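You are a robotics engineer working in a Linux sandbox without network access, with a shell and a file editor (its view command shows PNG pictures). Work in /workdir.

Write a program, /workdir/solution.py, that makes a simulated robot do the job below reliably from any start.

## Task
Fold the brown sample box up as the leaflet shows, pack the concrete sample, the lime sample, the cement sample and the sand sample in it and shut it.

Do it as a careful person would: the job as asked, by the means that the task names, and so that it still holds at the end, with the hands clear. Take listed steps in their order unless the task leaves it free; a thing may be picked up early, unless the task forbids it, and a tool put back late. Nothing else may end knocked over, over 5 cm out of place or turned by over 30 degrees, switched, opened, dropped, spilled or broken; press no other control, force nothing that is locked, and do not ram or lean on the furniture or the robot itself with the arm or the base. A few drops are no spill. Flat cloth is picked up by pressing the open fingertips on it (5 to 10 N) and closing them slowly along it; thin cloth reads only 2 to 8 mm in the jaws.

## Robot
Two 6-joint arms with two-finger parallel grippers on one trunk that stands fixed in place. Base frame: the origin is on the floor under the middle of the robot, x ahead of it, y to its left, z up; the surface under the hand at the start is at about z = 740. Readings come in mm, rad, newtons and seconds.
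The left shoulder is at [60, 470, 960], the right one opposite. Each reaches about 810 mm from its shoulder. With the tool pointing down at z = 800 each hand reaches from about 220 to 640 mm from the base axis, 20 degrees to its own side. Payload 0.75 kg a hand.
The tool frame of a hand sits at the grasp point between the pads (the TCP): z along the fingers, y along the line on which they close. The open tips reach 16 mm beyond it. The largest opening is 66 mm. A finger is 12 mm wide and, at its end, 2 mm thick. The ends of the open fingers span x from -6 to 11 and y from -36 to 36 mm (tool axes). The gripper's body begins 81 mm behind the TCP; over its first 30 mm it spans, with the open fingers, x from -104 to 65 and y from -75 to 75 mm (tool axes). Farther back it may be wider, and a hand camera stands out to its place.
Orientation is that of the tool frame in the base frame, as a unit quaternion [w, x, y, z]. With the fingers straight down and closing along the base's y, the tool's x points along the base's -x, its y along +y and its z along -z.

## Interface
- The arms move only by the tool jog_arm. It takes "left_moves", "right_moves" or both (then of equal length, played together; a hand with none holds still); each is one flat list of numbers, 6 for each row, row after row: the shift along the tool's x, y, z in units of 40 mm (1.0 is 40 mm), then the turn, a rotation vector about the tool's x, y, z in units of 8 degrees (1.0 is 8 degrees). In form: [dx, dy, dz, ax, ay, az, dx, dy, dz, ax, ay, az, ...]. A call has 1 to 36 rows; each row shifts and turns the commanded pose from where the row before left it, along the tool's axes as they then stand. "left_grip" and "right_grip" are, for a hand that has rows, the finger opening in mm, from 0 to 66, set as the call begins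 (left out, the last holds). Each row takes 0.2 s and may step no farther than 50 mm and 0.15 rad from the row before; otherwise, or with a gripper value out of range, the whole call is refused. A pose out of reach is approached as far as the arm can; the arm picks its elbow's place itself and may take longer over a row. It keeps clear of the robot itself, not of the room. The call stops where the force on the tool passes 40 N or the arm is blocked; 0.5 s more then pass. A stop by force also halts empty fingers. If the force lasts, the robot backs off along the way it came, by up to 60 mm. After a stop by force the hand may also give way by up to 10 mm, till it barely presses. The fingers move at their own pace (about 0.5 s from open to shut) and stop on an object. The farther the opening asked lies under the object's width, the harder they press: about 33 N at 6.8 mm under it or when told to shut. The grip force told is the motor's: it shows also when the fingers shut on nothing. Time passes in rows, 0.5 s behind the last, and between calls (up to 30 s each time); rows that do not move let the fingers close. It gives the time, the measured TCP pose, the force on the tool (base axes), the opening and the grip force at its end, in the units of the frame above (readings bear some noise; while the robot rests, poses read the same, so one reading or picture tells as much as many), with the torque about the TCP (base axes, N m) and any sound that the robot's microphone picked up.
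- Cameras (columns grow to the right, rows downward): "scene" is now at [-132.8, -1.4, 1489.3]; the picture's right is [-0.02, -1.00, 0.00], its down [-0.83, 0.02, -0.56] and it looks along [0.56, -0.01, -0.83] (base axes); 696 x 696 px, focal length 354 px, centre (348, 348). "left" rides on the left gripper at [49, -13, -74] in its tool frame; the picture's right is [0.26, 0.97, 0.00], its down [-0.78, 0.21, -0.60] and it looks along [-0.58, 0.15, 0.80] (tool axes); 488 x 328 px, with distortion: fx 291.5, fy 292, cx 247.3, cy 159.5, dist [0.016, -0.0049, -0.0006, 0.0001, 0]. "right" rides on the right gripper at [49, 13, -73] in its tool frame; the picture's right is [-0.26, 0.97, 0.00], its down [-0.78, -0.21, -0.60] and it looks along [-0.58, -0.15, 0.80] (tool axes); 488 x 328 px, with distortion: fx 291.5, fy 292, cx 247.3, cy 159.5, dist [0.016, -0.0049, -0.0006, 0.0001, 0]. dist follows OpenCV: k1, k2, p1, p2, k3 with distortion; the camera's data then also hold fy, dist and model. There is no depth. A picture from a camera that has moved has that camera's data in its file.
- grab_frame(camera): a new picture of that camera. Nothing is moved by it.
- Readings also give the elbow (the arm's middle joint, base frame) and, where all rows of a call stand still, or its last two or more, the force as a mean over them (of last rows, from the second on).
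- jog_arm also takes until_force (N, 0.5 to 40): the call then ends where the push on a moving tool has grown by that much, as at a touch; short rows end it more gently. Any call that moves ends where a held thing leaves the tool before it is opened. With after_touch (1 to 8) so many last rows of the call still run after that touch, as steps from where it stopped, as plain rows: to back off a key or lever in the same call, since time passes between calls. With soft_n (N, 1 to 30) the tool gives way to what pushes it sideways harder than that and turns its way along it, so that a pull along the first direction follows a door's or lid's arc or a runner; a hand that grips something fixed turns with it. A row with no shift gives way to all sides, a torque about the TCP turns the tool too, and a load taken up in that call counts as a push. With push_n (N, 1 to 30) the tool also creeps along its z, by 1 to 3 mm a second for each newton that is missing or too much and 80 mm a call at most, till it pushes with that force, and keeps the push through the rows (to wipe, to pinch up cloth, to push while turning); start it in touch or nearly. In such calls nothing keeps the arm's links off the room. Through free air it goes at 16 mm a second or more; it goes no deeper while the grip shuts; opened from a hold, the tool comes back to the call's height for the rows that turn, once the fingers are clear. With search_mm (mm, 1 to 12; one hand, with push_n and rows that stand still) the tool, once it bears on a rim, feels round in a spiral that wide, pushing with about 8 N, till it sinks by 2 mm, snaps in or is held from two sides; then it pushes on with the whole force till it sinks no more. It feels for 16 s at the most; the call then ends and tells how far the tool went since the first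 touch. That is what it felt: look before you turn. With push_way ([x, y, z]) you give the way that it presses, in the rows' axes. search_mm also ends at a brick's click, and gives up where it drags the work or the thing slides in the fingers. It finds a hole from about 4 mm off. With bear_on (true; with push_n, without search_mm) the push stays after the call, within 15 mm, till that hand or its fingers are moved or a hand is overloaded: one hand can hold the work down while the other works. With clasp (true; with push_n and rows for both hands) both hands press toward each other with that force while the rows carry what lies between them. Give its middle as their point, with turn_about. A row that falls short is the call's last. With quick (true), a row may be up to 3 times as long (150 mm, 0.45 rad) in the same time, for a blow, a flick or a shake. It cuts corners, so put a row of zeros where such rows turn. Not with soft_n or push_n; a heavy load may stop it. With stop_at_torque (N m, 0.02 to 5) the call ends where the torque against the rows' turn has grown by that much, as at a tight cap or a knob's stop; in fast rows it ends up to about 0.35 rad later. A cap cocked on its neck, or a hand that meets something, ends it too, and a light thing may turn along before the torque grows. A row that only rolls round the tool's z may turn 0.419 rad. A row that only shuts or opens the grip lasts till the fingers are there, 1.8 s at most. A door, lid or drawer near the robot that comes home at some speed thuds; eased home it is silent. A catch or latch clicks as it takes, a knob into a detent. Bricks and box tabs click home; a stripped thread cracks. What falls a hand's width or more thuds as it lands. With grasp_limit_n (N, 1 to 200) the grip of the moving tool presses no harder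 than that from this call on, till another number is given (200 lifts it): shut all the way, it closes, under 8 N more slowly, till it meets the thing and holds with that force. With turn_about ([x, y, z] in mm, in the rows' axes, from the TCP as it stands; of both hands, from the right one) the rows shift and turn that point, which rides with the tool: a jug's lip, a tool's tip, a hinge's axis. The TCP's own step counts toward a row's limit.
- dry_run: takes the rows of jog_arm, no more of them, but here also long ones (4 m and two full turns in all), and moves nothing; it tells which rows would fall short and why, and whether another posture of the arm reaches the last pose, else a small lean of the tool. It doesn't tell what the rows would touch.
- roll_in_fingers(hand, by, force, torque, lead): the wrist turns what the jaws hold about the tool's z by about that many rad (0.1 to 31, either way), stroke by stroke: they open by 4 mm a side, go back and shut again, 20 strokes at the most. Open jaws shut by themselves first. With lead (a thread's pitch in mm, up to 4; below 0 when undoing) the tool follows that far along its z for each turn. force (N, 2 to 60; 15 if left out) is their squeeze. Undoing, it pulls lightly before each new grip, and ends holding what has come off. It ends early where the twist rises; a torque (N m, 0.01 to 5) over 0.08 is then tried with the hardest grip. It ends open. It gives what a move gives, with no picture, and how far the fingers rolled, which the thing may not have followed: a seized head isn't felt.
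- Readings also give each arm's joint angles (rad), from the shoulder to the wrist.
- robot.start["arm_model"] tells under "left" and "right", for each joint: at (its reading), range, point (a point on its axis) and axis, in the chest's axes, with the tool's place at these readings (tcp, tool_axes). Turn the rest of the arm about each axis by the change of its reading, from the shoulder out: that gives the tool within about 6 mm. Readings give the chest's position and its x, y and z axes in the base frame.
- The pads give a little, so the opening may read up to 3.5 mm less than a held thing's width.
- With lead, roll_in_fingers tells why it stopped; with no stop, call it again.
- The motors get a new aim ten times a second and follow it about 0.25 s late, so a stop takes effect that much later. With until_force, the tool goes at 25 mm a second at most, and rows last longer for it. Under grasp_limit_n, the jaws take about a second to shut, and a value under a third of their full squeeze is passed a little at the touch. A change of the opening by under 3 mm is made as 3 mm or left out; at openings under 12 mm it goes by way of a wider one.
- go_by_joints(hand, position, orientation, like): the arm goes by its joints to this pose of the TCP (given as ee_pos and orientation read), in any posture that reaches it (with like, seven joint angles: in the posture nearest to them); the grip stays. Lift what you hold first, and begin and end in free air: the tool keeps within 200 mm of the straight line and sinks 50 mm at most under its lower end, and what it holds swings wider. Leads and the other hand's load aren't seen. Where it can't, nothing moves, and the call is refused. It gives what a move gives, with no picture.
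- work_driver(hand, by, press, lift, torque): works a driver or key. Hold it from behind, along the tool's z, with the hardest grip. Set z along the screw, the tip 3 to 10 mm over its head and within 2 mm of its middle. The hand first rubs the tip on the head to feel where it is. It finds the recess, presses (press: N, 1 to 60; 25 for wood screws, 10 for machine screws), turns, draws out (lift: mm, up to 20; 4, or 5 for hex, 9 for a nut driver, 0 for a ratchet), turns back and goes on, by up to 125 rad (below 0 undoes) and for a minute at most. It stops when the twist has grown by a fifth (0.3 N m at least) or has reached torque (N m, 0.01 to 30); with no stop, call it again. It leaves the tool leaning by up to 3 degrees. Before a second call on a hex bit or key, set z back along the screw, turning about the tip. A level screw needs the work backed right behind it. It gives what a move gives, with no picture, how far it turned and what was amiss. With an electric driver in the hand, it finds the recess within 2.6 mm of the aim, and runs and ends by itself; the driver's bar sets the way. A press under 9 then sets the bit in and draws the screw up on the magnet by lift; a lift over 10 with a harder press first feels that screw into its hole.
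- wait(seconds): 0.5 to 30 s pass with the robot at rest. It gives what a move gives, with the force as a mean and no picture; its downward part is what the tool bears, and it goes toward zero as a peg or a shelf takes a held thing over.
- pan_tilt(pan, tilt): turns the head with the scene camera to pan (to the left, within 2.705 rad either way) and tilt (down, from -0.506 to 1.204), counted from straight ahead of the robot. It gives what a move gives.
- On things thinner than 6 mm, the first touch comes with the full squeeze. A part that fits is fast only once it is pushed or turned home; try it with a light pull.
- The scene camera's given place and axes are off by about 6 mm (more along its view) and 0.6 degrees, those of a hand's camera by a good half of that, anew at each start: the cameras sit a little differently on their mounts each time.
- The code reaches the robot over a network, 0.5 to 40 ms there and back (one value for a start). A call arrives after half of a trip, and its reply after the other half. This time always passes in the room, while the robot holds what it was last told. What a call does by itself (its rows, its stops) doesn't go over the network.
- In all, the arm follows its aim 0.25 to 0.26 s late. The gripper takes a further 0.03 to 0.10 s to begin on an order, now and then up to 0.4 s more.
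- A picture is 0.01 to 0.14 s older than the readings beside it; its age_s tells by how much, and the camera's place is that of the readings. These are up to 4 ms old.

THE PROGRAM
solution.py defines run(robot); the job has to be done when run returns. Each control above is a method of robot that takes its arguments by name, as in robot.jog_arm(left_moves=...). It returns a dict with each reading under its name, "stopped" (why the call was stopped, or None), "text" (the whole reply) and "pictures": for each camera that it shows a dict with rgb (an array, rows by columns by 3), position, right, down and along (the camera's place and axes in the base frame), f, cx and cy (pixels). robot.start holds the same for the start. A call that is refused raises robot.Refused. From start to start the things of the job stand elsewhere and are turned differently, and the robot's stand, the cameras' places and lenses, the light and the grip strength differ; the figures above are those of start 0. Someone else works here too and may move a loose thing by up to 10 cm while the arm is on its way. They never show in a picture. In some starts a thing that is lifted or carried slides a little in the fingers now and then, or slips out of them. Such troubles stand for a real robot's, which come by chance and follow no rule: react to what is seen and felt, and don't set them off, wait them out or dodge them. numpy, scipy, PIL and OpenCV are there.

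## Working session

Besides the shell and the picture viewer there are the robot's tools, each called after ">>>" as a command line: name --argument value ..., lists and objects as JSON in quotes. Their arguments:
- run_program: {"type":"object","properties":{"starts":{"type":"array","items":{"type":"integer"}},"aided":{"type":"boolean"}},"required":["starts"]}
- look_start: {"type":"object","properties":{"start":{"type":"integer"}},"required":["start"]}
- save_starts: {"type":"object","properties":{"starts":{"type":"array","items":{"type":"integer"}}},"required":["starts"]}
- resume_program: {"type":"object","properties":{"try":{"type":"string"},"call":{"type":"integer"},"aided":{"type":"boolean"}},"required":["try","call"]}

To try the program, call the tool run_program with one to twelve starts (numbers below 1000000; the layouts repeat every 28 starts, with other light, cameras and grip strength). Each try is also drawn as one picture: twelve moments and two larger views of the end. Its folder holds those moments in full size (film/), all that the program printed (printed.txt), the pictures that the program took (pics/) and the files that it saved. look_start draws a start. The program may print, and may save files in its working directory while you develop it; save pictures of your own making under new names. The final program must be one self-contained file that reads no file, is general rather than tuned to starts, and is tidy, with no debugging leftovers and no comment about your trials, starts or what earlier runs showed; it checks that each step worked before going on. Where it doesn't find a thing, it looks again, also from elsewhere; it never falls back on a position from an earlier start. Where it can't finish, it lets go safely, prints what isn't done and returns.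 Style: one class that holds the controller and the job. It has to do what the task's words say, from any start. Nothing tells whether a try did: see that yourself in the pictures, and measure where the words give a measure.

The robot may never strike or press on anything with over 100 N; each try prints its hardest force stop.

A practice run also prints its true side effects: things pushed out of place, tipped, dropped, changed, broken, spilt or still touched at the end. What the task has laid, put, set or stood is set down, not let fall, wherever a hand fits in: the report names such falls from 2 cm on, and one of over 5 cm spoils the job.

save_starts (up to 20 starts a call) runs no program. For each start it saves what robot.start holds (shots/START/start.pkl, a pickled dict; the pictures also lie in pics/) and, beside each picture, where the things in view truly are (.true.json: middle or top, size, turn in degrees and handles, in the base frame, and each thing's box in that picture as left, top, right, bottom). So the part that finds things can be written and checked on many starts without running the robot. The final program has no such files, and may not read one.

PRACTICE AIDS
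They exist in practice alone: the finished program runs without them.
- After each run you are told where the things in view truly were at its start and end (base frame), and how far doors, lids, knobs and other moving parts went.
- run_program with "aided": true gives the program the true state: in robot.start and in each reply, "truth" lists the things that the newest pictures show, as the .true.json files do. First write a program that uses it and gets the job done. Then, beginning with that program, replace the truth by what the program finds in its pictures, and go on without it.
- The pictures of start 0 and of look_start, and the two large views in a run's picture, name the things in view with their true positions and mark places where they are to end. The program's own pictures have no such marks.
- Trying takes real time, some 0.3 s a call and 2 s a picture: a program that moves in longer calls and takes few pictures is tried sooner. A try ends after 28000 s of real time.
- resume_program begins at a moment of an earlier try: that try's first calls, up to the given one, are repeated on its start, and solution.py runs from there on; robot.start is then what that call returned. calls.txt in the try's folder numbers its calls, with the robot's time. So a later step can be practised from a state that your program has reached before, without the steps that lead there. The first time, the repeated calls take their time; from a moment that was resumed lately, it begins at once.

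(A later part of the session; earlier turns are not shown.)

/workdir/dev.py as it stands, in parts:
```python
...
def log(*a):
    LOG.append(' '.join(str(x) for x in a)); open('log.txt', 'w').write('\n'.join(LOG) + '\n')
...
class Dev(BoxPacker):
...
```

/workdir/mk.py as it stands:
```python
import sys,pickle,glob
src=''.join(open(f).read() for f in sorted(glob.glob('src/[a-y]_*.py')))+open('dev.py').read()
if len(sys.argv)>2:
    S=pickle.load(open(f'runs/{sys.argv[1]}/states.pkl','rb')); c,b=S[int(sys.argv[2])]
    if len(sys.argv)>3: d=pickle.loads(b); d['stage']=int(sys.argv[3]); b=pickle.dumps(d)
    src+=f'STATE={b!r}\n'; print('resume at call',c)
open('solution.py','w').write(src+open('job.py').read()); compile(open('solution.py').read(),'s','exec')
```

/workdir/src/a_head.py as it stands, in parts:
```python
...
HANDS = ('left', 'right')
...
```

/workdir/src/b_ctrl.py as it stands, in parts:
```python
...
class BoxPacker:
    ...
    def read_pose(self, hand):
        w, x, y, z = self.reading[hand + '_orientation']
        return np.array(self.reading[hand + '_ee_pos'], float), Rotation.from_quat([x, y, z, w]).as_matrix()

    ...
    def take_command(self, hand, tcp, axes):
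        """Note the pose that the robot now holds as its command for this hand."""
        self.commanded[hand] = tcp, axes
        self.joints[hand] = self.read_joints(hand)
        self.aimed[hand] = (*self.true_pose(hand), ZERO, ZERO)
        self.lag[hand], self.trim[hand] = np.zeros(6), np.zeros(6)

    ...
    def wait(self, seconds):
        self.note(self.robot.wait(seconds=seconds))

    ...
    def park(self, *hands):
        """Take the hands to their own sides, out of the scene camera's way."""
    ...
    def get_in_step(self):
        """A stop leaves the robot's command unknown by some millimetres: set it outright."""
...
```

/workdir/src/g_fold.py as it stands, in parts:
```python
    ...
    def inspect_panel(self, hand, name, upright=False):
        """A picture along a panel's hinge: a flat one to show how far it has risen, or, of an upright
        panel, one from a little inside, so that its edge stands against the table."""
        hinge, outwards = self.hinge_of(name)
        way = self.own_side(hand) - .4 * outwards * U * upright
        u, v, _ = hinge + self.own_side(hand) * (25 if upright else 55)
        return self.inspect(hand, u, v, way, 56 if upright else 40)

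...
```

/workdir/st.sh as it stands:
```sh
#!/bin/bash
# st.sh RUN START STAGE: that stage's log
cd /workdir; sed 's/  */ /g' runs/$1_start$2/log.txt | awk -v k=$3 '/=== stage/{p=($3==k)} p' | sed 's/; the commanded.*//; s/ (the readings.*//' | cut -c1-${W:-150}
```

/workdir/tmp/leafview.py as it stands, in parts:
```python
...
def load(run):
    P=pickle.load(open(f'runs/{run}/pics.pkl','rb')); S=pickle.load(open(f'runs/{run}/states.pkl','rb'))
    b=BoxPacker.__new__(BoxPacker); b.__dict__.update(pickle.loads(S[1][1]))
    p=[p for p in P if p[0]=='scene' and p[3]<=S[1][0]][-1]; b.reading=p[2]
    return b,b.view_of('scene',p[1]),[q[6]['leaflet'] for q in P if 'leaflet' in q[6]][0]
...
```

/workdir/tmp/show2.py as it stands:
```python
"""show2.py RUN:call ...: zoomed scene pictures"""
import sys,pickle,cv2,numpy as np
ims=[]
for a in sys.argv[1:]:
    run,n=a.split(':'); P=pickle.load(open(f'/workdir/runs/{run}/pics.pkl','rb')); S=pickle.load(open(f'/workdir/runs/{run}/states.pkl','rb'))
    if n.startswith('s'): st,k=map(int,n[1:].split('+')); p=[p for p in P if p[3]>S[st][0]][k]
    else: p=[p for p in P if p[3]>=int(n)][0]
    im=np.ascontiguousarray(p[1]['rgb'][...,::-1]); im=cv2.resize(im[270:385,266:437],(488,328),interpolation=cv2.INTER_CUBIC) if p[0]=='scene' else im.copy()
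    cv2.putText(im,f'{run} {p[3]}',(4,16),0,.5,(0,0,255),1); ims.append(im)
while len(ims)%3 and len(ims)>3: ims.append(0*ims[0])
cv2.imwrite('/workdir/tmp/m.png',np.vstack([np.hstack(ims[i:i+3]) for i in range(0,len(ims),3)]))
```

View /workdir/runs/088_start61/film.png

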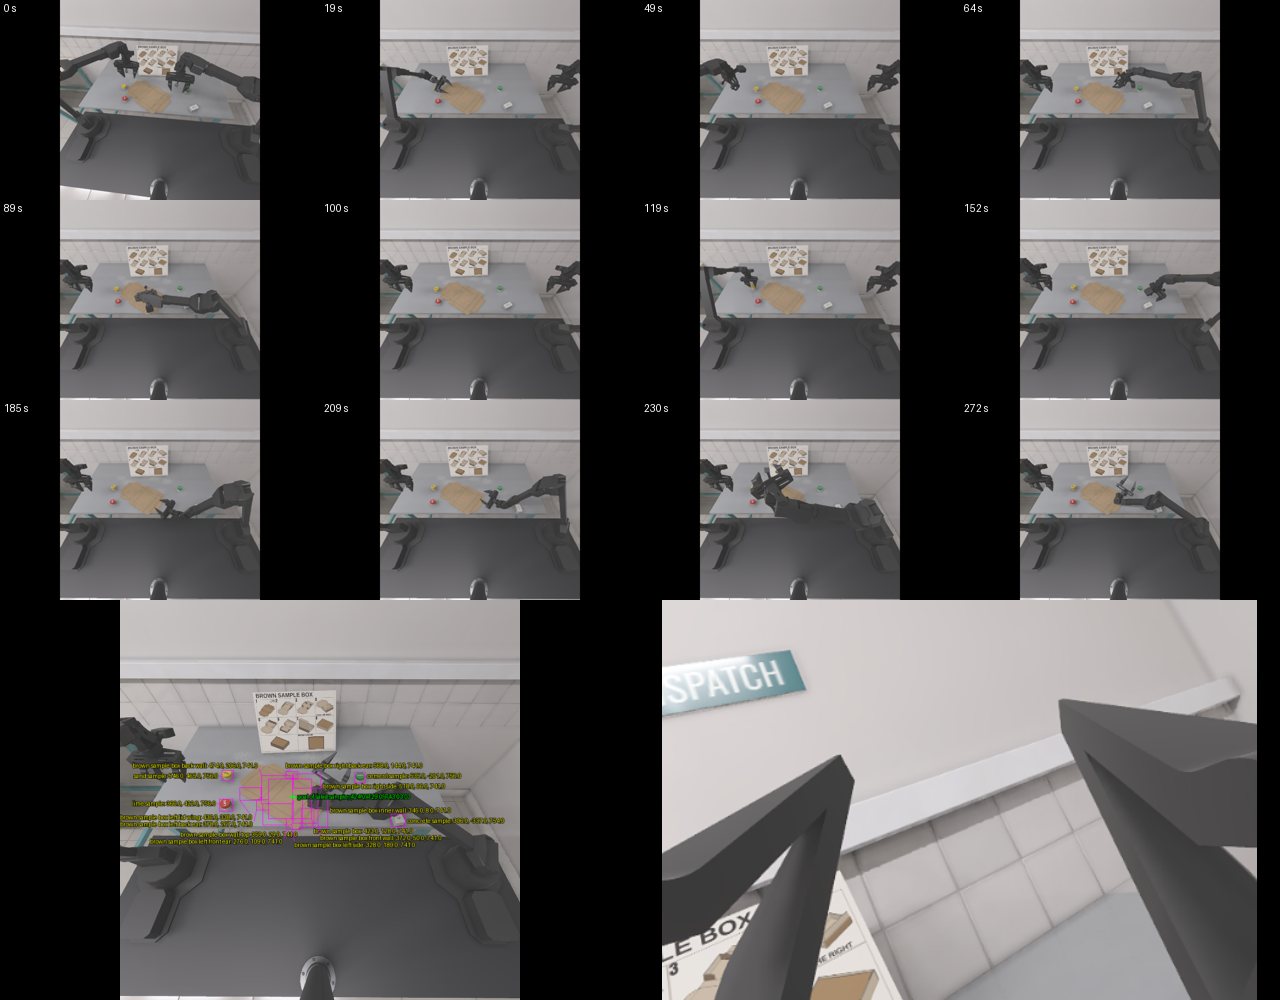

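```bash
cd /workdir && cat > job.py <<'E'
def run(robot):
    s=Dev(robot); s.split=()
    for h in HANDS: s.take_command(h,*s.read_pose(h))
    s.wait(.5)
    for h in HANDS: s.take_command(h,*s.read_pose(h))
    s.get_in_step()
    o=s.note
    def note(r): o(r); log('TEXT',r['text'][:420].replace('\n',' / '), s.commanded['right'][0], np.round(s.joints['right'],2))
    s.note=note
    s.box=np.array([422.1,131.5,-32.4])
    s.inspect_panel('right',('side',-1))
    s.park(*HANDS)
E
python3 mk.py 088_start61 1
```

```text
resume at call 60
```

>>> resume_program --try "088_start61" --call 114 --aided true

```text
start 61: the program ran to its end; ended at 190 s after 9 calls; force stops 0; side effects: concrete sample was let fall 3 cm into its place; picture: runs/089_start61/film.png
truly, at the start (base frame, mm): brown sample box middle [423.0, 128.0, 741.0], turned -33.0 degrees; concrete sample middle [335.0, -249.0, 754.0], turned 118.0 degrees; brown sample box inside top [424.0, 129.0, 743.0], turned -33.0 degrees; lime sample middle [375.0, 376.0, 756.0], turned 17.0 degrees; cement sample middle [535.0, -201.0, 756.0], turned 91.0 degrees; sand sample middle [521.0, 430.0, 756.0], turned 110.0 degrees; brown sample box left back ear middle [378.0, 267.0, 741.0], turned to 0.0 degrees (shut 90.0, open 0.0); brown sample box left side middle [328.0, 189.0, 741.0], turned to 0.0 degrees (shut 90.0, open 0.0); brown sample box left lid wing middle [436.0, 338.0, 741.0], turned to 0.0 degrees (shut 90.0, open 0.0); brown sample box back wall middle [474.0, 206.0, 741.0], turned to -0.0 degrees (shut 90.0, open 0.0); brown sample box inner wall middle [345.0, 8.0, 741.0], turned to 0.0 degrees (shut 90.0, open 0.0); brown sample box lid middle [521.0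, 280.0, 741.0], turned to 0.0 degrees (shut 90.0, open 0.0); brown sample box wall top middle [359.0, 29.0, 741.0], turned to -0.0 degrees (shut 90.0, open 0.0); brown sample box front wall middle [372.0, 50.0, 741.0], turned to -0.0 degrees (shut 90.0, open 0.0); brown sample box left front ear middle [276.0, 109.0, 741.0], turned to -0.0 degrees (shut 90.0, open 0.0); brown sample box lid flap middle [567.0, 350.0, 741.0], turned to 0.0 degrees (shut 90.0, open 0.0)
truly, at the end (base frame, mm): brown sample box middle [423.0, 128.0, 741.0], turned -33.0 degrees; brown sample box inside top [424.0, 129.0, 743.0], turned -33.0 degrees; lime sample middle [366.0, 422.0, 756.0], turned 17.0 degrees; cement sample middle [535.0, -201.0, 756.0], turned 91.0 degrees; sand sample middle [546.0, 465.0, 756.0], turned 65.0 degrees; brown sample box inner wall middle [345.0, 8.0, 741.0], turned to 0.0 degrees (shut 90.0, open 0.0); brown sample box wall top middle [359.0, 29.0, 741.0], turned to -0.0 degrees (shut 90.0, open 0.0); brown sample box left front ear middle [276.0, 109.0, 741.0], turned to -0.0 degrees (shut 90.0, open 0.0); brown sample box front wall middle [372.0, 50.0, 741.0], turned to -0.0 degrees (shut 90.0, open 0.0); brown sample box left side middle [328.0, 189.0, 741.0], turned to 0.0 degrees (shut 90.0, open 0.0); brown sample box right front ear middle [466.0, -14.0, 741.0], turned to -0.0 degrees (shut 90.0, open 0.0); brown sample box right side middle [518.0, 66.0, 741.0], turned to 0.0 degrees (shut 90.0, open 0.0); brown sample box left back ear middle [378.0, 267.0, 741.0], turned to 0.0 degrees (shut 90.0, open 0.0); brown sample box back wall middle [474.0, 206.0, 741.0], turned to -0.0 degrees (shut 90.0, open 0.0); brown sample box left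 lid wing middle [436.0, 338.0, 741.0], turned to 0.0 degrees (shut 90.0, open 0.0); brown sample box right back ear middle [568.0, 144.0, 741.0], turned to 0.0 degrees (shut 90.0, open 0.0)
truly, parts that move: brown sample box left back ear turns from 90 (shut) to 0 (open) degrees: 0 at the start, 0 to 0 on the way, 0 at the end; brown sample box left side turns from 90 (shut) to 0 (open) degrees: 0 at the start, 0 to 0 on the way, 0 at the end; brown sample box left lid wing turns from 90 (shut) to 0 (open) degrees: 0 at the start, 0 to 0 on the way, 0 at the end; brown sample box back wall turns from 90 (shut) to 0 (open) degrees: -0 at the start, -0 to -0 on the way, -0 at the end; brown sample box inner wall turns from 90 (shut) to 0 (open) degrees: 0 at the start, 0 to 0 on the way, 0 at the end; brown sample box lid turns from 90 (shut) to 0 (open) degrees: 0 at the start, 0 to 0 on the way, 0 at the end; brown sample box wall top turns from 90 (shut) to 0 (open) degrees: -0 at the start, -0 to -0 on the way, -0 at the end; brown sample box front wall turns from 90 (shut) to 0 (open) degrees: -0 at the start, -0 to -0 on the way, -0 at the end
```

```bash
cd /workdir && cut -c1-560 runs/089_start61/log.txt
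```

```text
TEXT clock: 184.2 / left_ee_pos: [312.7, 491.8, 993.0] / left_orientation: [0.006, -0.01, 0.999, -0.032] / left_contact_force: [-0.8, 0.6, 1.2] / left_ft_torque: [0.02, 0.11, -0.01] / left_width: 55.4 / left_grip_force: 0.1 / left_joint angles: [-0.136, -0.323, 0.0, 2.133, 0.066, 1.33, -0.134] / left_elbow: [22.0, 465.1, 1262.9] / right_ee_pos: [443.3, -156.8, 951.0] / right_orientation: [-0.072, 0.748, 0.023, 0.659] / right_contact_force: [-0 [ 443.6 -155.2  954.4] [ 1.3  0.5  2.1 -2.8  1.  -0.5]
TEXT clock: 186.9 / left_ee_pos: [312.6, 491.7, 992.8] / left_orientation: [0.006, -0.01, 0.999, -0.032] / left_contact_force: [-1.3, -0.5, 1.4] / left_ft_torque: [-0.03, 0.05, 0.01] / left_width: 55.4 / left_grip_force: 0.1 / left_joint angles: [-0.136, -0.323, 0.0, 2.133, 0.066, 1.33, -0.134] / left_elbow: [22.0, 465.1, 1262.9] / right_ee_pos: [259.9, 16.6, 878.1] / right_orientation: [-0.196, 0.614, 0.467, 0.605] / right_contact_force: [0.6 [235.7  29.6 875.5] [ 1.3  0.5  2.1 -2.8  1.  -0.5]
travel box(423,128,-33.0,t0) 
TEXT clock: 187.9 / left_ee_pos: [312.6, 491.7, 992.7] / left_orientation: [0.006, -0.01, 0.999, -0.032] / left_contact_force: [-0.6, 0.6, 2.0] / left_mean force: [-0.34, -0.19, 1.32] / left_ft_torque: [0.0, 0.04, -0.03] / left_width: 55.4 / left_grip_force: 0.1 / left_joint angles: [-0.136, -0.323, 0.0, 2.133, 0.066, 1.33, -0.134] / left_elbow: [22.0, 465.1, 1262.9] / right_ee_pos: [259.8, 16.5, 877.8] / right_orientation: [-0.196, 0.614, 0.4 [235.7  29.6 875.5] [ 1.3  0.5  2.1 -2.8  1.  -0.5]
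TEXT taken [235.7  29.6 875.5] [ 1.3  0.5  2.1 -2.8  1.  -0.5]
TEXT clock: 188.8 / left_ee_pos: [312.5, 491.7, 992.6] / left_orientation: [0.006, -0.01, 0.999, -0.032] / left_contact_force: [-0.3, -0.3, 1.5] / left_ft_torque: [0.02, 0.08, 0.0] / left_width: 55.4 / left_grip_force: 0.2 / left_joint angles: [-0.136, -0.323, 0.0, 2.133, 0.066, 1.33, -0.134] / left_elbow: [22.0, 465.1, 1262.9] / right_ee_pos: [259.5, 16.4, 876.8] / right_orientation: [-0.195, 0.615, 0.469, 0.604] / right_contact_force: [2.6,  [ 366.6 -521.6  980.5] [-0.1 -0.3  2.1 -0.   1.3 -0.2]
TEXT clock: 189.5 / left_ee_pos: [312.5, 491.7, 992.6] / left_orientation: [0.006, -0.01, 0.999, -0.032] / left_contact_force: [0.1, -0.2, 1.2] / left_ft_torque: [-0.03, 0.05, 0.07] / left_width: 55.4 / left_grip_force: 0.1 / left_joint angles: [-0.136, -0.323, 0.0, 2.133, 0.066, 1.33, -0.134] / left_elbow: [22.0, 465.1, 1262.9] / right_ee_pos: [259.5, 16.4, 876.7] / right_orientation: [-0.195, 0.615, 0.469, 0.604] / right_contact_force: [1.7, [ 304.7 -506.1  990.1] [-0.1 -0.3  2.1 -0.   1.3 -0.2]
```

```bash
cd /workdir && W=170 ./st.sh 088 59 3 | head -60;  W=170 ./st.sh 088 59 4 | grep -v "^\[.*fold_ear" | head; for k in 5 6 7 8; do W=400 ./st.sh 088 59 $k | grep -o "^\[[0-9]*\] [a-z_]*.*BE+=[-0-9]*" | cut -c1-150; done
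```

```text
=== stage 3 after call 264
track ['scene'] 1.00 [ 401.3 49.6 -174. ] 
track ['scene'] 1.01 [ 401.2 49.5 -174. ] 
[569] slide_box l(43,41,98)e(44,51,78)w0 r(5,195,11)e(5,5,-9)w0 
[572] slide_box l(6,-7,5)e(6,3,1)w0 r(-3,188,6)e(-3,-2,3)w0 box(399,43,-174.0,t0) 
[572] slide_box l(5,-7,4)e(5,3,0)w0F(1,-1,12) r(-2,188,4)e(-2,-2,1)w0F(2,2,11) 
[574] slide_box l(2,-22,5)e(4,4,1)w0F(-1,8,7) r(27,165,5)e(7,-9,1)w0F(-6,-1,2) box(400,57,-180.0,t0) 
track ['scene'] 1.02 [ 402.1 62.8 -179.2] 
[576] lift_off l(44,46,99)e(39,54,70)w0 r(16,185,18)e(3,5,-11)w0 box(398,55,-180.0,t0) 
track ['scene'] 1.00 [ 401.2 61.1 -179.5] 
track ['scene'] 1.00 [ 401.4 61.2 -179.5] 
[590] bear_down r(-1,100,5)e(-2,0,2)w0F(-2,-4,15) box(399,55,-180.0,t0) 
track ['scene'] 1.00 [ 401.7 61.2 -179.5] 
track ['left'] 0.81 [ 403.4 61.8 -179.3] ('side', 1)=85 
[606] fold_ear l(58,-64,8)e(8,19,-4) FE+=109 S+=82 
[609] fold_ear l(92,-98,12)e(3,6,0)w46 box(398,55,-180.0,t0) FE+=53 S+=81 
[612] fold_ear l(67,-34,14)e(4,13,2) FE+=146 S+=80 
[613] fold_ear l(80,-28,12)e(8,13,0)w22 FE+=164 S+=76 
wait3 
[617] fold_ear l(66,-32,12)e(5,12,0)w56 FE+=148 S+=76 
[619] fold_ear l(53,-72,88)e(-1,16,-2)w55 FE+=93 
track ['left'] 0.92 [ 402.6 62.1 -179. ] ('side', 1)=76 
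track ['left'] 0.87 [ 402. 61.9 -179. ] ('side', -1)=87 
settle box(395,55,-178.0,t0) S-=64 
settle box(392,55,-177.0,t0) S-=67 
[642] fold_ear l(-66,-123,3)e(-16,-41,-9) box(387,54,-174.0,t0) FE-=7 S-=74 
[644] fold_ear l(-69,-142,21)e(0,0,0)w41 box(383,53,-171.0,t0) FE-=9 S-=78 stopped in row 8 (left hand): the force on the tool passed its limit at 40 N
TROUBLE fold_ear < fold_ears < <lambda> RuntimeError('stopped in row 8 (left hand): the force on the tool passed its limit at 40 N
[645] let_go l(-61,-141,6)e(6,-1,-3)w51 
[646] let_go l(-63,-147,20)e(5,-1,-3)w51 
[647] let_go l(-64,-149,24)e(6,-2,-4) 
[649] let_go l(-69,-155,126)e(2,-1,-4) 
[650] let_go r(3,101,8)e(2,1,-4)w0 box(382,52,-171.0,t0) 
[652] let_go r(2,111,21)e(1,2,-3)w0 
[653] let_go r(2,113,24)e(1,2,-4)w0 
[655] let_go r(2,126,127)e(0,2,-3)w0 
track ['scene'] 0.99 [ 386.6 58.1 -171.3] 
track ['scene'] 0.99 [ 385.9 57.9 -171. ] 
track ['scene'] 0.99 [ 385.8 57.9 -171. ] 
track ['scene'] 1.05 [ 385.2 58. -170.9] 
[666] slide_box l(7,-14,8)e(7,-5,-12)w0 r(6,192,10)e(7,2,-10)w0 
[669] slide_box l(-1,-9,6)e(-1,1,2)w0 r(-1,190,6)e(0,0,2)w0 
[670] slide_box l(-1,-8,5)e(0,1,1)w0F(-1,2,7) r(-1,190,5)e(-1,0,1)w0F(-2,0,10) 
[672] slide_box l(-26,-21,4)e(-8,-6,1)w0F(6,-5,7) r(21,175,4)e(7,-8,0)w0F(-9,-3,3) box(397,65,180.0,t0) 
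track ['scene'] 1.04 [ 400. 70.5 -179.9] 
[673] lift_off l(-2,-18,13)e(6,-7,-16)w0 r(13,192,18)e(4,3,-11)w0 box(395,65,180.0,t0) 
track ['scene'] 1.00 [ 398.8 71.5 -180.1] 
[682] reach_for l(59,-329,65)e(3,0,-4) 
[686] carry l(33,-321,18)e(4,-1,-1) 
[688] carry l(33,-321,17)e(3,-1,-2)w45 
[689] carry l(31,-320,62)e(2,0,0)w45 
[690] carry l(33,-354,58)e(4,-1,-4)w45 
[693] carry l(31,-353,32)e(1,0,-1)w45 
[696] carry l(26,-354,21)e(-4,0,2)w45F(-1,0,3) 
[697] carry l(27,-354,19)e(-2,0,0)w55F(2,0,1) 
[699] carry l(26,-355,81)e(-3,-1,1)w55 
track ['scene'] 1.00 [ 398.9 71.4 -180.1] 
track ['scene'] 1.00 [ 399.2 71.5 -180. ] 
[710] bear_down r(-2,102,5)e(-2,2,2)w0F(6,4,22) box(395,66,180.0,t0) 
track ['scene'] 1.01 [ 399.2 71.7 -180. ] 
=== stage 4 after call 387
[753] lift_off r(4,107,14)e(4,4,-14)w0 box(396,65,179.0,t0) 
track ['scene'] 1.00 [ 399.4 71.1 -180.3] 
track ['scene'] 1.00 [ 399.6 71. -180.4] 
[768] bear_down l(0,-50,4)e(-1,0,1)w0F(2,1,19) 
track ['scene'] 1.01 [ 399.5 70.7 -180.4] 
track ['right'] 0.53 [ 400.3 70.7 -180.2] ('side', 1)=76 
wait3 
track ['right'] 0.83 [ 400.5 70.9 -180.3] ('side', 1)=76 
track ['right'] 0.79 [ 400.2 71. -180.4] ('side', -1)=87 
```

```bash
cd /workdir && sed -i "s#r\['text'\]\[:420\].replace('\\\\n',' / ')#[l for l in r['text'].split('\\\\n') if not l.startswith(('left_','right_','chest','head','clock'))],r.get('stopped'),[k for k in r if not k.startswith(('left_','right_'))]#" job.py && cat job.py && python3 mk.py 088_start61 1; for k in 1 2; do W=150 ./st.sh 088 59 $k | cut -c1-150 | grep -v "^track\|^wait"| head -64; done
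```

```text
def run(robot):
    s=Dev(robot); s.split=()
    for h in HANDS: s.take_command(h,*s.read_pose(h))
    s.wait(.5)
    for h in HANDS: s.take_command(h,*s.read_pose(h))
    s.get_in_step()
    o=s.note
    def note(r): o(r); log('TEXT',[l for l in r['text'].split('\n') if not l.startswith(('left_','right_','chest','head','clock'))],r.get('stopped'),[k for k in r if not k.startswith(('left_','right_'))], s.commanded['right'][0], np.round(s.joints['right'],2))
    s.note=note
    s.box=np.array([422.1,131.5,-32.4])
    s.inspect_panel('right',('side',-1))
    s.park(*HANDS)
resume at call 60
=== stage 1 after call 60
[111] reach_for r(186,303,66)e(-1,-5,-3) 
[115] carry r(157,310,22)e(0,1,3) 
[117] carry r(157,310,21)e(0,1,2)w45 
[118] carry r(157,310,63)e(-1,1,1)w45 
[120] carry r(203,382,60)e(-1,-7,-3)w45 
[123] carry r(203,389,35)e(-1,0,2)w45 
[126] carry r(203,390,21)e(-1,1,2)w45F(0,0,12) 
[127] carry r(204,389,19)e(1,0,0)w55F(-2,1,2) 
[128] carry r(205,390,78)e(1,1,-2)w55 
[132] reach_for r(292,189,67)e(-1,-3,-2) 
[136] carry r(268,206,23)e(-1,0,4) 
[138] carry r(269,206,22)e(1,0,3)w39 
[140] carry r(268,204,67)e(-1,-2,5)w40 
[140] carry r(264,205,76)e(0,0,0)w0 stopped in row 1 (right hand): the held thing left the tool
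TROUBLE carry < set_aside < clear_space < bring_box < fold_side RuntimeError('stopped in row 1 (right hand): the held thing left the tool
[142] let_go r(267,203,65)e(0,-1,0)w0 
[143] let_go r(268,204,79)e(2,0,-1)w0 
[144] let_go r(267,203,85)e(1,-1,-1)w0 
[145] let_go r(266,205,128)e(0,2,-2)w0 
[169] reach_for r(288,187,63)e(5,2,-6) 
[173] carry r(260,197,15)e(2,2,-4) 
[176] carry r(259,197,14)e(1,2,-5)w39 
[177] carry r(259,197,58)e(0,2,-4)w39 
[179] carry r(335,310,57)e(4,1,-6)w39 
[181] carry r(330,309,32)e(-1,0,-1)w39 
[184] carry r(332,310,20)e(1,0,1)w39F(-2,0,2) 
[185] carry r(332,309,20)e(1,-1,1)w49F(1,1,2) 
[187] carry r(333,309,83)e(2,-1,3)w49 
[196] slide_box l(69,38,71)e(69,48,51)w0 r(6,190,7)e(7,0,-13)w0 
[199] slide_box l(4,-3,5)e(4,7,2)w0 r(-3,192,8)e(-3,2,4)w0 
[200] slide_box l(5,-3,4)e(5,7,0)w0F(0,1,5) r(-2,193,6)e(-2,3,2)w0F(10,2,10) 
[205] slide_box l(62,49,8)e(20,7,4)w0F(1,-8,3) r(149,215,4)e(2,3,1)w0F(-8,-2,1) box(355,60,-165.0,t0) 
[207] lift_off l(40,71,93)e(65,56,64)w0 r(19,201,18)e(7,2,-11)w0 box(355,59,-165.0,t0) 
[217] slide_box l(59,43,84)e(59,53,64)w0 r(4,191,11)e(4,1,-9)w0 
[220] slide_box l(5,-6,7)e(5,4,3)w0 r(1,189,6)e(1,-1,2)w0 
[221] slide_box l(5,-6,5)e(5,4,1)w0F(0,-1,8) r(0,189,5)e(0,-1,1)w0F(-1,0,9) box(354,59,-165.0,t0) 
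[224] slide_box l(-40,15,4)e(4,14,0)w0F(7,-9,8) r(12,200,5)e(3,5,1)w0F(-6,-1,4) box(375,52,-173.0,t0) 
[226] slide_box l(-38,-3,5)e(4,15,1)w0F(9,-7,10) r(11,165,5)e(10,-13,1)w0F(4,4,6) box(389,56,-175.0,t0) 
[227] slide_box l(-30,3,4)e(4,19,0)w0F(10,-7,11) r(25,170,4)e(9,-7,0)w0F(-7,-2,2) box(394,55,-178.0,t0) 
[229] slide_box l(-26,-3,4)e(4,20,0)w0F(-1,10,10) r(31,164,4)e(12,-7,0)w0F(-6,-4,2) box(395,58,-179.0,t0) 
[232] lift_off l(22,79,91)e(47,80,62)w0 r(33,171,17)e(5,4,-12)w0 box(395,57,-179.0,t0) 
[246] bear_down r(-52,11,4)e(-2,1,1)w0F(3,-1,27) 
[255] swing_edge l(144,6,2)e(3,6,3)F(2,-4,16) 
[256] swing_edge l(133,10,2)e(-3,10,3)F(16,-15,15) r(-52,12,5)e(-3,2,2)w0F(-5,-2,23) box(395,56,-179.0,t0) 
[260] swing_edge l(128,10,20)e(6,10,-10)F(11,-1,-6) S+=24 
[262] raise_panel l(146,4,46)e(2,4,-2) r(-53,12,5)e(-3,2,2)w0F(5,2,26) S+=6 
[281] swing_edge l(143,6,2)e(1,6,3)F(1,-5,11) 
[282] swing_edge l(133,11,2)e(-2,11,3)F(17,-10,14) r(-51,12,4)e(-4,3,1)w0F(-2,2,23) box(396,55,-178.0,t0) 
[286] swing_edge l(124,13,25)e(1,13,-4)F(12,-2,-1) box(396,54,-178.0,t0) S+=38 
[288] raise_panel l(146,3,46)e(2,3,-2) r(-52,12,5)e(-5,3,2)w0F(-2,-3,27) S+=21 
[307] swing_edge l(142,6,2)e(3,6,3) 
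[308] swing_edge l(129,12,4)e(-2,12,5)F(4,-7,0) r(-50,11,4)e(-4,4,1)w0F(1,2,24) 
[313] swing_edge l(109,12,26)e(2,12,0)F(6,-1,-4) S+=61 
[314] lead l(99,6,32)e(-2,6,1)F(0,12,-6) S+=78 
[314] lead l(92,2,33)e(-2,2,0)F(2,8,-4) S+=93 
[315] lead l(84,1,33)e(-1,1,1)F(3,7,-1) S+=107 
[316] lead l(76,0,31)e(-3,0,1)F(5,-2,4) S+=124 
[317] lead l(72,0,27)e(-2,0,0)F(5,-2,4) S+=132 
[318] lead l(71,-1,26)e(-1,-1,0)F(6,-2,6) S+=136 BE+=-2 FE+=-2 
[319] lead l(69,0,25)e(-1,0,1)F(4,-1,9) S+=138 BE+=-6 FE+=-6 
[383] raise_panel l(177,35,150)e(47,35,60) r(-50,11,5)e(-4,3,2)w0F(-3,-3,28) box(397,54,-178.0,t0) S+=84 BE+=0 
[385] lift_off r(-42,20,7)e(8,9,-21)w0 box(393,49,-178.0,t0) 
travel FE+=0 
=== stage 2 after call 208
[408] bear_down r(48,11,4)e(-2,1,1)w0F(-1,-2,26) 
[418] swing_edge l(-140,3,8)e(2,3,9)F(2,-1,2) 
[419] swing_edge l(-101,17,4)e(34,17,5)F(-11,3,2) r(48,11,5)e(-3,1,2)w0F(11,7,29) 
[423] swing_edge l(-85,12,29)e(38,12,-1)F(-12,8,-3) 
[424] raise_panel l(-146,2,60)e(-2,2,12) r(48,11,3)e(-2,1,0)w0F(0,-1,25) 
[444] swing_edge l(-137,6,1)e(4,6,2)F(-7,4,10) 
[445] swing_edge l(-132,-4,3)e(4,-4,4)F(-22,7,-4) r(53,8,4)e(1,-1,1)w0F(8,-1,26) box(390,53,-176.0,t0) S-=1 
[449] swing_edge l(-113,-7,37)e(10,-7,7)F(-18,5,4) box(388,54,-175.0,t0) S-=56 
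[451] raise_panel l(-140,3,50)e(4,3,2) r(53,8,4)e(1,-1,1)w0F(0,-3,24) S-=24 
settle S-=21 
[469] swing_edge l(-133,9,5)e(5,9,3) S-=18 
[471] swing_edge l(-128,5,7)e(1,5,5)F(-15,11,-2) r(48,11,3)e(2,-1,1)w0F(6,0,22) S-=28 
[475] swing_edge l(-98,2,26)e(10,2,0)F(-11,7,-5) S-=82 
[476] lead l(-97,2,33)e(5,2,2)F(3,-6,-2) S-=86 
[477] lead l(-90,2,33)e(3,2,1)F(1,-5,0) S-=98 
[478] lead l(-77,1,28)e(9,1,-4)F(-9,7,-1) S-=126 
[479] lead l(-75,1,31)e(4,1,1)F(6,-7,4) S-=124 
[480] lead l(-73,2,28)e(1,2,1)F(6,-8,5) S-=131 
[480] lead l(-71,2,26)e(1,2,1)F(-9,8,8) S-=136 BE-=-2 FE-=-2 
[545] raise_panel l(-90,60,161)e(40,60,71) r(36,19,4)e(-11,7,1)w0F(0,3,27) box(401,47,-175.0,t0) S-=83 BE-=-0 
[547] lift_off r(42,25,14)e(6,6,-14)w0 box(398,43,-174.0,t0) 
travel FE-=-0 
```

>>> resume_program --try "088_start61" --call 114

```text
start 61: the program ran to its end; ended at 190 s after 9 calls; force stops 0; side effects: concrete sample was let fall 3 cm into its place; picture: runs/090_start61/film.png
truly, at the start (base frame, mm): brown sample box middle [423.0, 128.0, 741.0], turned -33.0 degrees; concrete sample middle [335.0, -249.0, 754.0], turned 118.0 degrees; brown sample box inside top [424.0, 129.0, 743.0], turned -33.0 degrees; lime sample middle [375.0, 376.0, 756.0], turned 17.0 degrees; cement sample middle [535.0, -201.0, 756.0], turned 91.0 degrees; sand sample middle [521.0, 430.0, 756.0], turned 110.0 degrees; brown sample box left back ear middle [378.0, 267.0, 741.0], turned to 0.0 degrees (shut 90.0, open 0.0); brown sample box left side middle [328.0, 189.0, 741.0], turned to 0.0 degrees (shut 90.0, open 0.0); brown sample box left lid wing middle [436.0, 338.0, 741.0], turned to 0.0 degrees (shut 90.0, open 0.0); brown sample box back wall middle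 [474.0, 206.0, 741.0], turned to -0.0 degrees (shut 90.0, open 0.0); brown sample box inner wall middle [345.0, 8.0, 741.0], turned to 0.0 degrees (shut 90.0, open 0.0); brown sample box lid middle [521.0, 280.0, 741.0], turned to 0.0 degrees (shut 90.0, open 0.0); brown sample box wall top middle [359.0, 29.0, 741.0], turned to -0.0 degrees (shut 90.0, open 0.0); brown sample box front wall middle [372.0, 50.0, 741.0], turned to -0.0 degrees (shut 90.0, open 0.0); brown sample box left front ear middle [276.0, 109.0, 741.0], turned to -0.0 degrees (shut 90.0, open 0.0); brown sample box lid flap middle [567.0, 350.0, 741.0], turned to 0.0 degrees (shut 90.0, open 0.0)
truly, at the end (base frame, mm): brown sample box middle [423.0, 128.0, 741.0], turned -33.0 degrees; brown sample box inside top [424.0, 129.0, 743.0], turned -33.0 degrees; lime sample middle [366.0, 422.0, 756.0], turned 17.0 degrees; cement sample middle [535.0, -201.0, 756.0], turned 91.0 degrees; sand sample middle [546.0, 465.0, 756.0], turned 65.0 degrees; brown sample box inner wall middle [345.0, 8.0, 741.0], turned to 0.0 degrees (shut 90.0, open 0.0); brown sample box wall top middle [359.0, 29.0, 741.0], turned to -0.0 degrees (shut 90.0, open 0.0); brown sample box left front ear middle [276.0, 109.0, 741.0], turned to -0.0 degrees (shut 90.0, open 0.0); brown sample box front wall middle [372.0, 50.0, 741.0], turned to -0.0 degrees (shut 90.0, open 0.0); brown sample box left side middle [328.0, 189.0, 741.0], turned to 0.0 degrees (shut 90.0, open 0.0); brown sample box right front ear middle [466.0, -14.0, 741.0], turned to -0.0 degrees (shut 90.0, open 0.0); brown sample box right side middle [518.0, 66.0, 741.0], turned to 0.0 degrees (shut 90.0, open 0.0); brown sample box left back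 ear middle [378.0, 267.0, 741.0], turned to 0.0 degrees (shut 90.0, open 0.0); brown sample box back wall middle [474.0, 206.0, 741.0], turned to -0.0 degrees (shut 90.0, open 0.0); brown sample box left lid wing middle [436.0, 338.0, 741.0], turned to 0.0 degrees (shut 90.0, open 0.0); brown sample box right back ear middle [568.0, 144.0, 741.0], turned to 0.0 degrees (shut 90.0, open 0.0)
truly, parts that move: brown sample box left back ear turns from 90 (shut) to 0 (open) degrees: 0 at the start, 0 to 0 on the way, 0 at the end; brown sample box left side turns from 90 (shut) to 0 (open) degrees: 0 at the start, 0 to 0 on the way, 0 at the end; brown sample box left lid wing turns from 90 (shut) to 0 (open) degrees: 0 at the start, 0 to 0 on the way, 0 at the end; brown sample box back wall turns from 90 (shut) to 0 (open) degrees: -0 at the start, -0 to -0 on the way, -0 at the end; brown sample box inner wall turns from 90 (shut) to 0 (open) degrees: 0 at the start, 0 to 0 on the way, 0 at the end; brown sample box lid turns from 90 (shut) to 0 (open) degrees: 0 at the start, 0 to 0 on the way, 0 at the end; brown sample box wall top turns from 90 (shut) to 0 (open) degrees: -0 at the start, -0 to -0 on the way, -0 at the end; brown sample box front wall turns from 90 (shut) to 0 (open) degrees: -0 at the start, -0 to -0 on the way, -0 at the end
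```

```bash
cd /workdir && cut -c1-700 runs/090_start61/log.txt
```

```text
TEXT ["right joints allow a turn about the tool's z of: [3.491, -2.618]"] None ['stopped', 'text', 'clock', "right joints allow a turn about the tool's z of", 'chest position', 'chest axes', 'head pan, tilt', 'pictures'] [ 443.6 -155.2  954.4] [ 1.3  0.5  2.1 -2.8  1.  -0.5]
TEXT ["right hand out of reach, approached as far as the arm can: row 11 (row 11: the arm would meet the robot's body; short by 24.0 mm and 0.087 rad)", "right joints allow a turn about the tool's z of: [0.0, -0.175]"] None ['stopped', 'text', 'clock', 'right hand out of reach, approached as far as the arm can', "right joints allow a turn about the tool's z of", 'chest position', 'chest axes', 'head pan, tilt', 'pictures'] [235.7  29.6 875.5] [ 1.3  0.5  2.1 -2.8  1.  -0.5]
travel box(423,128,-33.0,t0) 
TEXT [] None ['stopped', 'text', 'clock', 'chest position', 'chest axes', 'head pan, tilt', 'pictures'] [235.7  29.6 875.5] [ 1.3  0.5  2.1 -2.8  1.  -0.5]
TEXT ['taken'] None ['stopped', 'text', 'taken', 'pictures'] [235.7  29.6 875.5] [ 1.3  0.5  2.1 -2.8  1.  -0.5]
TEXT ["right hand out of reach, approached as far as the arm can: row 1 (row 1: the arm would meet the robot's body; short by 25.0 mm and 0.017 rad)", "right joints allow a turn about the tool's z of: [0.0, -0.175]"] None ['stopped', 'text', 'clock', 'right hand out of reach, approached as far as the arm can', "right joints allow a turn about the tool's z of", 'chest position', 'chest axes', 'head pan, tilt', 'pictures'] [ 366.6 -521.6  980.5] [-0.1 -0.3  2.1 -0.   1.3 -0.2]
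TEXT ["right hand out of reach, approached as far as the arm can: row 1 (row 1: the arm would meet the robot's body; short by 12.0 mm and 0.087 rad)", "right joints allow a turn about the tool's z of: [0.0, -0.175]"] None ['stopped', 'text', 'clock', 'right hand out of reach, approached as far as the arm can', "right joints allow a turn about the tool's z of", 'chest position', 'chest axes', 'head pan, tilt', 'pictures'] [ 304.7 -506.1  990.1] [-0.1 -0.3  2.1 -0.   1.3 -0.2]
```

```bash
cd /workdir && cat > tmp/oor.py <<'E'
import pickle,glob,sys
from collections import Counter
K=Counter()
for d in sorted(sum((glob.glob(f'runs/{r}_start*') for r in sys.argv[1:]),[])):
    try: P=pickle.load(open(d+'/pics.pkl','rb')); S=pickle.load(open(d+'/states.pkl','rb'))
    except Exception: continue
    last={}
    for p in P:
        for k,v in p[2].items():
            if not k.startswith(('left_','right_')): K[k]+=1
            if 'reach' in k and last.get(k)!=v:
                last[k]=v; print(d[5:],'stage',max(i for i in S if S[i][0]<=p[3]),p[3],k[:5],v)
print(list(K))
E
python3 tmp/oor.py 07? 08[0-8] | cut -c1-200 | head -60
```

```text
076_start15 stage 10 637 left  row 3 (row 3: the arm would meet the other arm; short by 3.0 mm and 0.0 rad)
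076_start27 stage 10 613 right row 1 (row 1: the arm would meet the other arm; short by 8.0 mm and 0.017 rad)
080_start33 stage 10 663 left  row 3 (row 3: the arm would meet the other arm; short by 4.0 mm and 0.0 rad)
088_start59 stage 1 99 left  row 27 (row 27: the arm would meet the robot's body; short by 11.0 mm and 0.07 rad)
088_start59 stage 2 229 left  row 22 (row 22: the arm is stretched; short by 26.0 mm and 0.07 rad)
088_start59 stage 9 749 right row 1 (row 1: the arm would meet the other arm; short by 8.0 mm and 0.0 rad)
088_start59 stage 10 774 right row 1 (row 1: the arm would meet the other arm; short by 32.0 mm and 0.052 rad)
088_start61 stage 1 118 right row 11 (row 11: the arm would meet the robot's body; short by 26.0 mm and 0.087 rad)
088_start61 stage 1 121 right row 1 (row 1: the arm would meet the robot's body; short by 12.0 mm and 0.087 rad)
088_start61 stage 1 138 right row 4 (row 4: joint 4 at its end (1 is at the shoulder); short by 12.0 mm and 0.017 rad)
088_start61 stage 1 141 right row 2 (row 2: joint 4 at its end (1 is at the shoulder); short by 19.0 mm and 0.052 rad)
088_start61 stage 1 147 right row 2 (row 2: the arm would meet the robot's body; short by 28.0 mm and 0.14 rad)
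088_start61 stage 1 150 right row 1 (row 1: the arm is stretched; short by 5.0 mm and 0.052 rad)
088_start61 stage 1 154 right row 1 (row 1: joint 6 at its end (1 is at the shoulder); short by 15.0 mm and 0.07 rad)
088_start61 stage 1 157 right row 1 (row 1: joint 6 at its end (1 is at the shoulder); short by 21.0 mm and 0.0 rad)
088_start61 stage 1 177 right row 8 (row 8: joint 6 at its end (1 is at the shoulder); short by 17.0 mm and 0.052 rad)
088_start61 stage 1 181 right row 15 (row 15: the arm is stretched; short by 4.0 mm and 0.017 rad)
088_start61 stage 1 187 right row 1 (row 1: joint 5 at its end (1 is at the shoulder); short by 45.0 mm and 0.122 rad)
['stopped', 'clock', 'chest position', 'chest axes', 'head pan, tilt', 'truth', 'arm_model', "left joints allow a turn about the tool's z of", "right joints allow a turn about the tool's z of", 'taken
```

```bash
cd /workdir && W=170 ./st.sh 080 33 9; W=170 ./st.sh 088 59 9 | head -50; W=170 ./st.sh 088 59 10 | head -24
```

```text
=== stage 9 after call 637
[1154] lift_off r(-5,-16,14)e(-6,-6,-14)w0 box(402,-74,-1.0,t0) 
track ['scene'] 0.99 [403.2 -71. -0.8] 
track ['scene'] 0.98 [403.7 -70.9 -0.7] 
[1167] bear_down r(-1,-10,3)e(0,0,0)w0F(-4,0,19) 
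track ['scene'] 0.98 [404.1 -70.5 -0.6] 
[1174] raise_back_wall l(1,230,4)e(1,2,1) 
[1181] raise_back_wall l(-3,72,152)e(-3,0,-1)F(-6,7,1) lid=40 bw=61 
[1182] lead l(-1,51,151)e(-1,0,0)F(-7,8,0) bw=69 
[1184] lead l(0,31,147)e(0,1,0)F(-7,9,0) bw=77 
[1185] lead l(0,21,143)e(0,4,1)F(-8,11,0) bw=81 
[1186] lead l(0,21,143)e(0,4,1)F(-8,11,0) 
wait5 box(403,-74,-1.0,t0) 
[1196] raise_back_wall l(-3,258,162)e(-3,10,-9) fl=56 bw=36 lid=17 
[1198] lift_off r(-6,-16,15)e(-5,-5,-13)w0 box(401,-75,-1.0,t0) 
track ['scene'] 0.97 [402.8 -73.4 -1.1] back wall=34 lid=18 
track ['scene'] 0.97 [403. -73.5 -1.3] back wall=33 lid=20 
track ['scene'] 0.97 [402.4 -73.3 -0.9] back wall=37 lid=15 
=== stage 9 after call 723
[1316] lift_off l(3,-18,15)e(5,-7,-13)w0 box(394,59,179.0,t0) 
track ['scene'] 0.98 [ 396.7 65.9 -180.6] 
track ['scene'] 0.99 [ 397.1 65.9 -180.8] 
[1330] bear_down l(-1,-13,4)e(-1,-3,1)w0F(2,1,15) 
track ['scene'] 1.01 [ 397.1 66. -180.9] 
[1337] raise_back_wall r(1,228,8)e(1,0,1) 
[1344] raise_back_wall r(5,69,151)e(5,-2,-2)F(6,7,0) bw=20 lid=84 
[1345] lead r(2,50,151)e(2,0,0)F(7,8,0) fl=66 bw=18 lid=86 
[1347] lead r(1,28,146)e(1,-1,-1)F(7,10,-1) bw=5 lid=39 
[1348] lead r(-4,24,146)e(-4,7,4)F(10,16,3) box(395,61,179.0,t0) 
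[1348] lead r(-4,24,145)e(-4,7,3)F(10,16,4) 
wait5 
[1359] raise_back_wall r(-3,258,166)e(-3,11,-5) fl=63 bw=4 lid=29 
[1361] lift_off l(3,-21,16)e(5,-6,-11)w0 box(394,63,179.0,t0) 
track ['scene'] 0.99 [ 396.4 69.9 -180.2] back wall=2 lid=32 
track ['scene'] 0.99 [ 395.8 70. -180.9] back wall=8 lid=27 
track ['scene'] 0.99 [ 396.1 70. -180.6] back wall=6 lid=29 
TROUBLE raise_back_wall RuntimeError('the back wall has not come up')
track ['scene'] 0.99 [ 396.1 70.1 -180.7] 
track ['scene'] 0.99 [ 396. 70.2 -180.8] back wall=7 lid=27 
track ['scene'] 0.99 [ 396.4 70.1 -180.3] back wall=3 lid=31 
track ['scene'] 0.99 [ 396.5 70.1 -180.1] back wall=2 lid=33 
track ['scene'] 0.99 [ 396.6 70.1 -180.2] 
track ['scene'] 0.99 [ 396.6 70.1 -180.2] 
track ['scene'] 0.99 [ 397. 70.1 -180.2] 
[1374] bear_down l(-1,-11,4)e(-1,-1,1)w0F(1,2,17) box(394,64,179.0,t0) 
track ['scene'] 0.99 [ 397.4 70.2 -180.5] 
come_down lid=28 
settle lid=29 
[1382] raise_back_wall r(1,209,51)e(1,2,0) 
[1389] raise_back_wall r(-2,22,133)e(-2,12,9)F(11,21,10) box(400,70,179.0,t0) fl=52 lid=85 BE-=135 BE+=141 bw=42 
[1390] lead r(-2,22,133)e(-2,28,19)F(10,19,11) box(400,71,179.0,t0) 
[1391] lead r(-2,22,133)e(-2,43,31)F(10,19,11) 
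[1392] lead r(21,5,197)e(21,34,103)F(-3,-5,-2) BE+=92 bw=14 BE-=80 lid=43 
[1393] lead r(37,47,180)e(37,76,86)F(0,-1,-3) fl=54 
wait5 
[1403] raise_back_wall r(-27,292,198)e(-27,79,4) 
[1405] lift_off l(0,-26,13)e(5,-6,-15)w0 box(398,73,179.0,t0) 
track ['scene'] 0.97 [ 399.6 79. -180.9] back wall=16 lid=41 
track ['scene'] 0.97 [ 399.1 79. -181.3] back wall=21 lid=36 
track ['scene'] 0.96 [ 400. 79.1 -180.6] back wall=13 lid=45 
=== stage 10 after call 774
track ['scene'] 0.98 [ 399.4 79.4 -181.4] 
track ['scene'] 0.95 [ 399.6 79.1 -181.6] 
[1419] drag_box l(2,-69,25)e(2,-2,-1)w9 box(396,72,178.0,t4) iw=90 
[1422] drag_box l(3,-70,25)e(3,-3,-1)w9 box(395,3,179.0,t5) 
[1422] lead l(2,-67,27)e(2,1,1)w9 box(397,-1,180.0,t5) 
[1423] lead l(0,-68,26)e(0,0,0)w9 box(398,1,179.0,t5) 
[1424] drag_box l(0,-68,26)e(0,0,0)w9 box(399,1,179.0,t5) 
[1426] drag_box l(0,-68,25)e(0,-1,-1)w28 box(399,1,179.0,t0) lid=41 
[1427] drag_box l(-1,-68,77)e(-1,0,-3)w28 
track ['scene'] 0.97 [ 399.3 5.8 -181.8] 
[1435] reach_for r(88,391,65)e(-31,66,-4) 
[1439] carry r(111,302,43)e(0,0,0) stopped in row 8 (right hand): the force on the tool passed its limit at 54 N
TROUBLE carry < pack RuntimeError('stopped in row 8 (right hand): the force on the tool passed its limit at 54 N
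[1440] let_go r(114,304,30)e(1,1,-2) 
[1442] let_go r(114,303,47)e(0,0,0) 
[1443] let_go r(114,303,51)e(0,0,-1) 
[1444] let_go r(116,304,130)e(1,1,0) 
track ['scene'] 0.97 [ 399.4 5.6 -181.7] 
track ['scene'] 0.98 [ 400.8 7.3 -180.7] back wall=13 lid=42 
track ['scene'] 0.99 [ 400.1 7.3 -181. ] back wall=17 lid=38 
track ['scene'] 0.97 [ 401.2 7.3 -180.3] back wall=10 lid=46 
track ['scene'] 0.98 [ 400.8 7.4 -180.6] 
track ['scene'] 0.99 [ 400.8 7.4 -180.7] 
```

```bash
cd /workdir && W=170 ./st.sh 088 59 4 | tail -n +6; for k in 5 6 7 8; do echo == $k; W=400 ./st.sh 088 59 $k | grep  "BE[+-]=\|S[+-]=" | sed 's/ [lr](.*)[wF][^ ]* / /' | cut -c1-150; done; python3 tmp/show2.py 088_start59:s9+0 088_start59:s9+3 088_start59:s11+0
```

```text
track ['scene'] 1.01 [ 399.5 70.7 -180.4] 
track ['right'] 0.53 [ 400.3 70.7 -180.2] ('side', 1)=76 
[784] fold_ear r(51,85,8)e(2,2,-4) BE+=75 S+=80 
[787] fold_ear r(90,105,10)e(1,0,-2)w46 BE+=36 S+=81 
[790] fold_ear r(61,48,10)e(-2,2,-2) BE+=127 S+=78 
[791] fold_ear r(81,41,8)e(2,0,-4)w15 BE+=160 S+=85 
wait3 
[796] fold_ear r(62,44,6)e(0,0,-6)w55 BE+=133 S+=83 
[797] fold_ear r(55,90,85)e(2,2,-5)w55 BE+=92 S+=81 
track ['right'] 0.83 [ 400.5 70.9 -180.3] ('side', 1)=76 
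track ['right'] 0.79 [ 400.2 71. -180.4] ('side', -1)=87 
[820] fold_ear r(-59,92,9)e(-10,9,-3) box(393,65,177.0,t0) BE-=61 S-=80 
[822] fold_ear r(-92,111,7)e(-3,6,-5)w46 box(397,66,179.0,t0) BE-=34 S-=77 
[826] fold_ear r(-69,54,7)e(-5,7,-5) box(402,71,-178.0,t0) BE-=108 
[826] fold_ear r(-86,47,8)e(-7,6,-4)w16 box(403,71,-177.0,t0) BE-=142 S-=90 
wait3 
[831] fold_ear r(-63,47,8)e(-1,3,-4)w56 box(403,71,-178.0,t0) BE-=116 S-=84 
[833] fold_ear r(-52,89,79)e(1,0,-11)w56 box(402,70,-178.0,t0) BE-=80 S-=82 
travel box(403,70,-178.0,t0) 
track ['right'] 0.69 [ 405.7 75.5 -177.3] ('side', -1)=87 
== 5
[995] straddle wt=50 iw=44 FE-=99 FE+=99 S+=82 
[996] straddle wt=42 iw=66 FE-=97 FE+=97 S-=83 
[998] straddle box(403,69,-177.0,t0) iw=49 fw=87 wt=86 bw=0 FE-=89 FE+=89 S-=89 S+=89 
== 6
== 7
come_down BE+=90 
[1182] bear_down S+=90 
== 8
```

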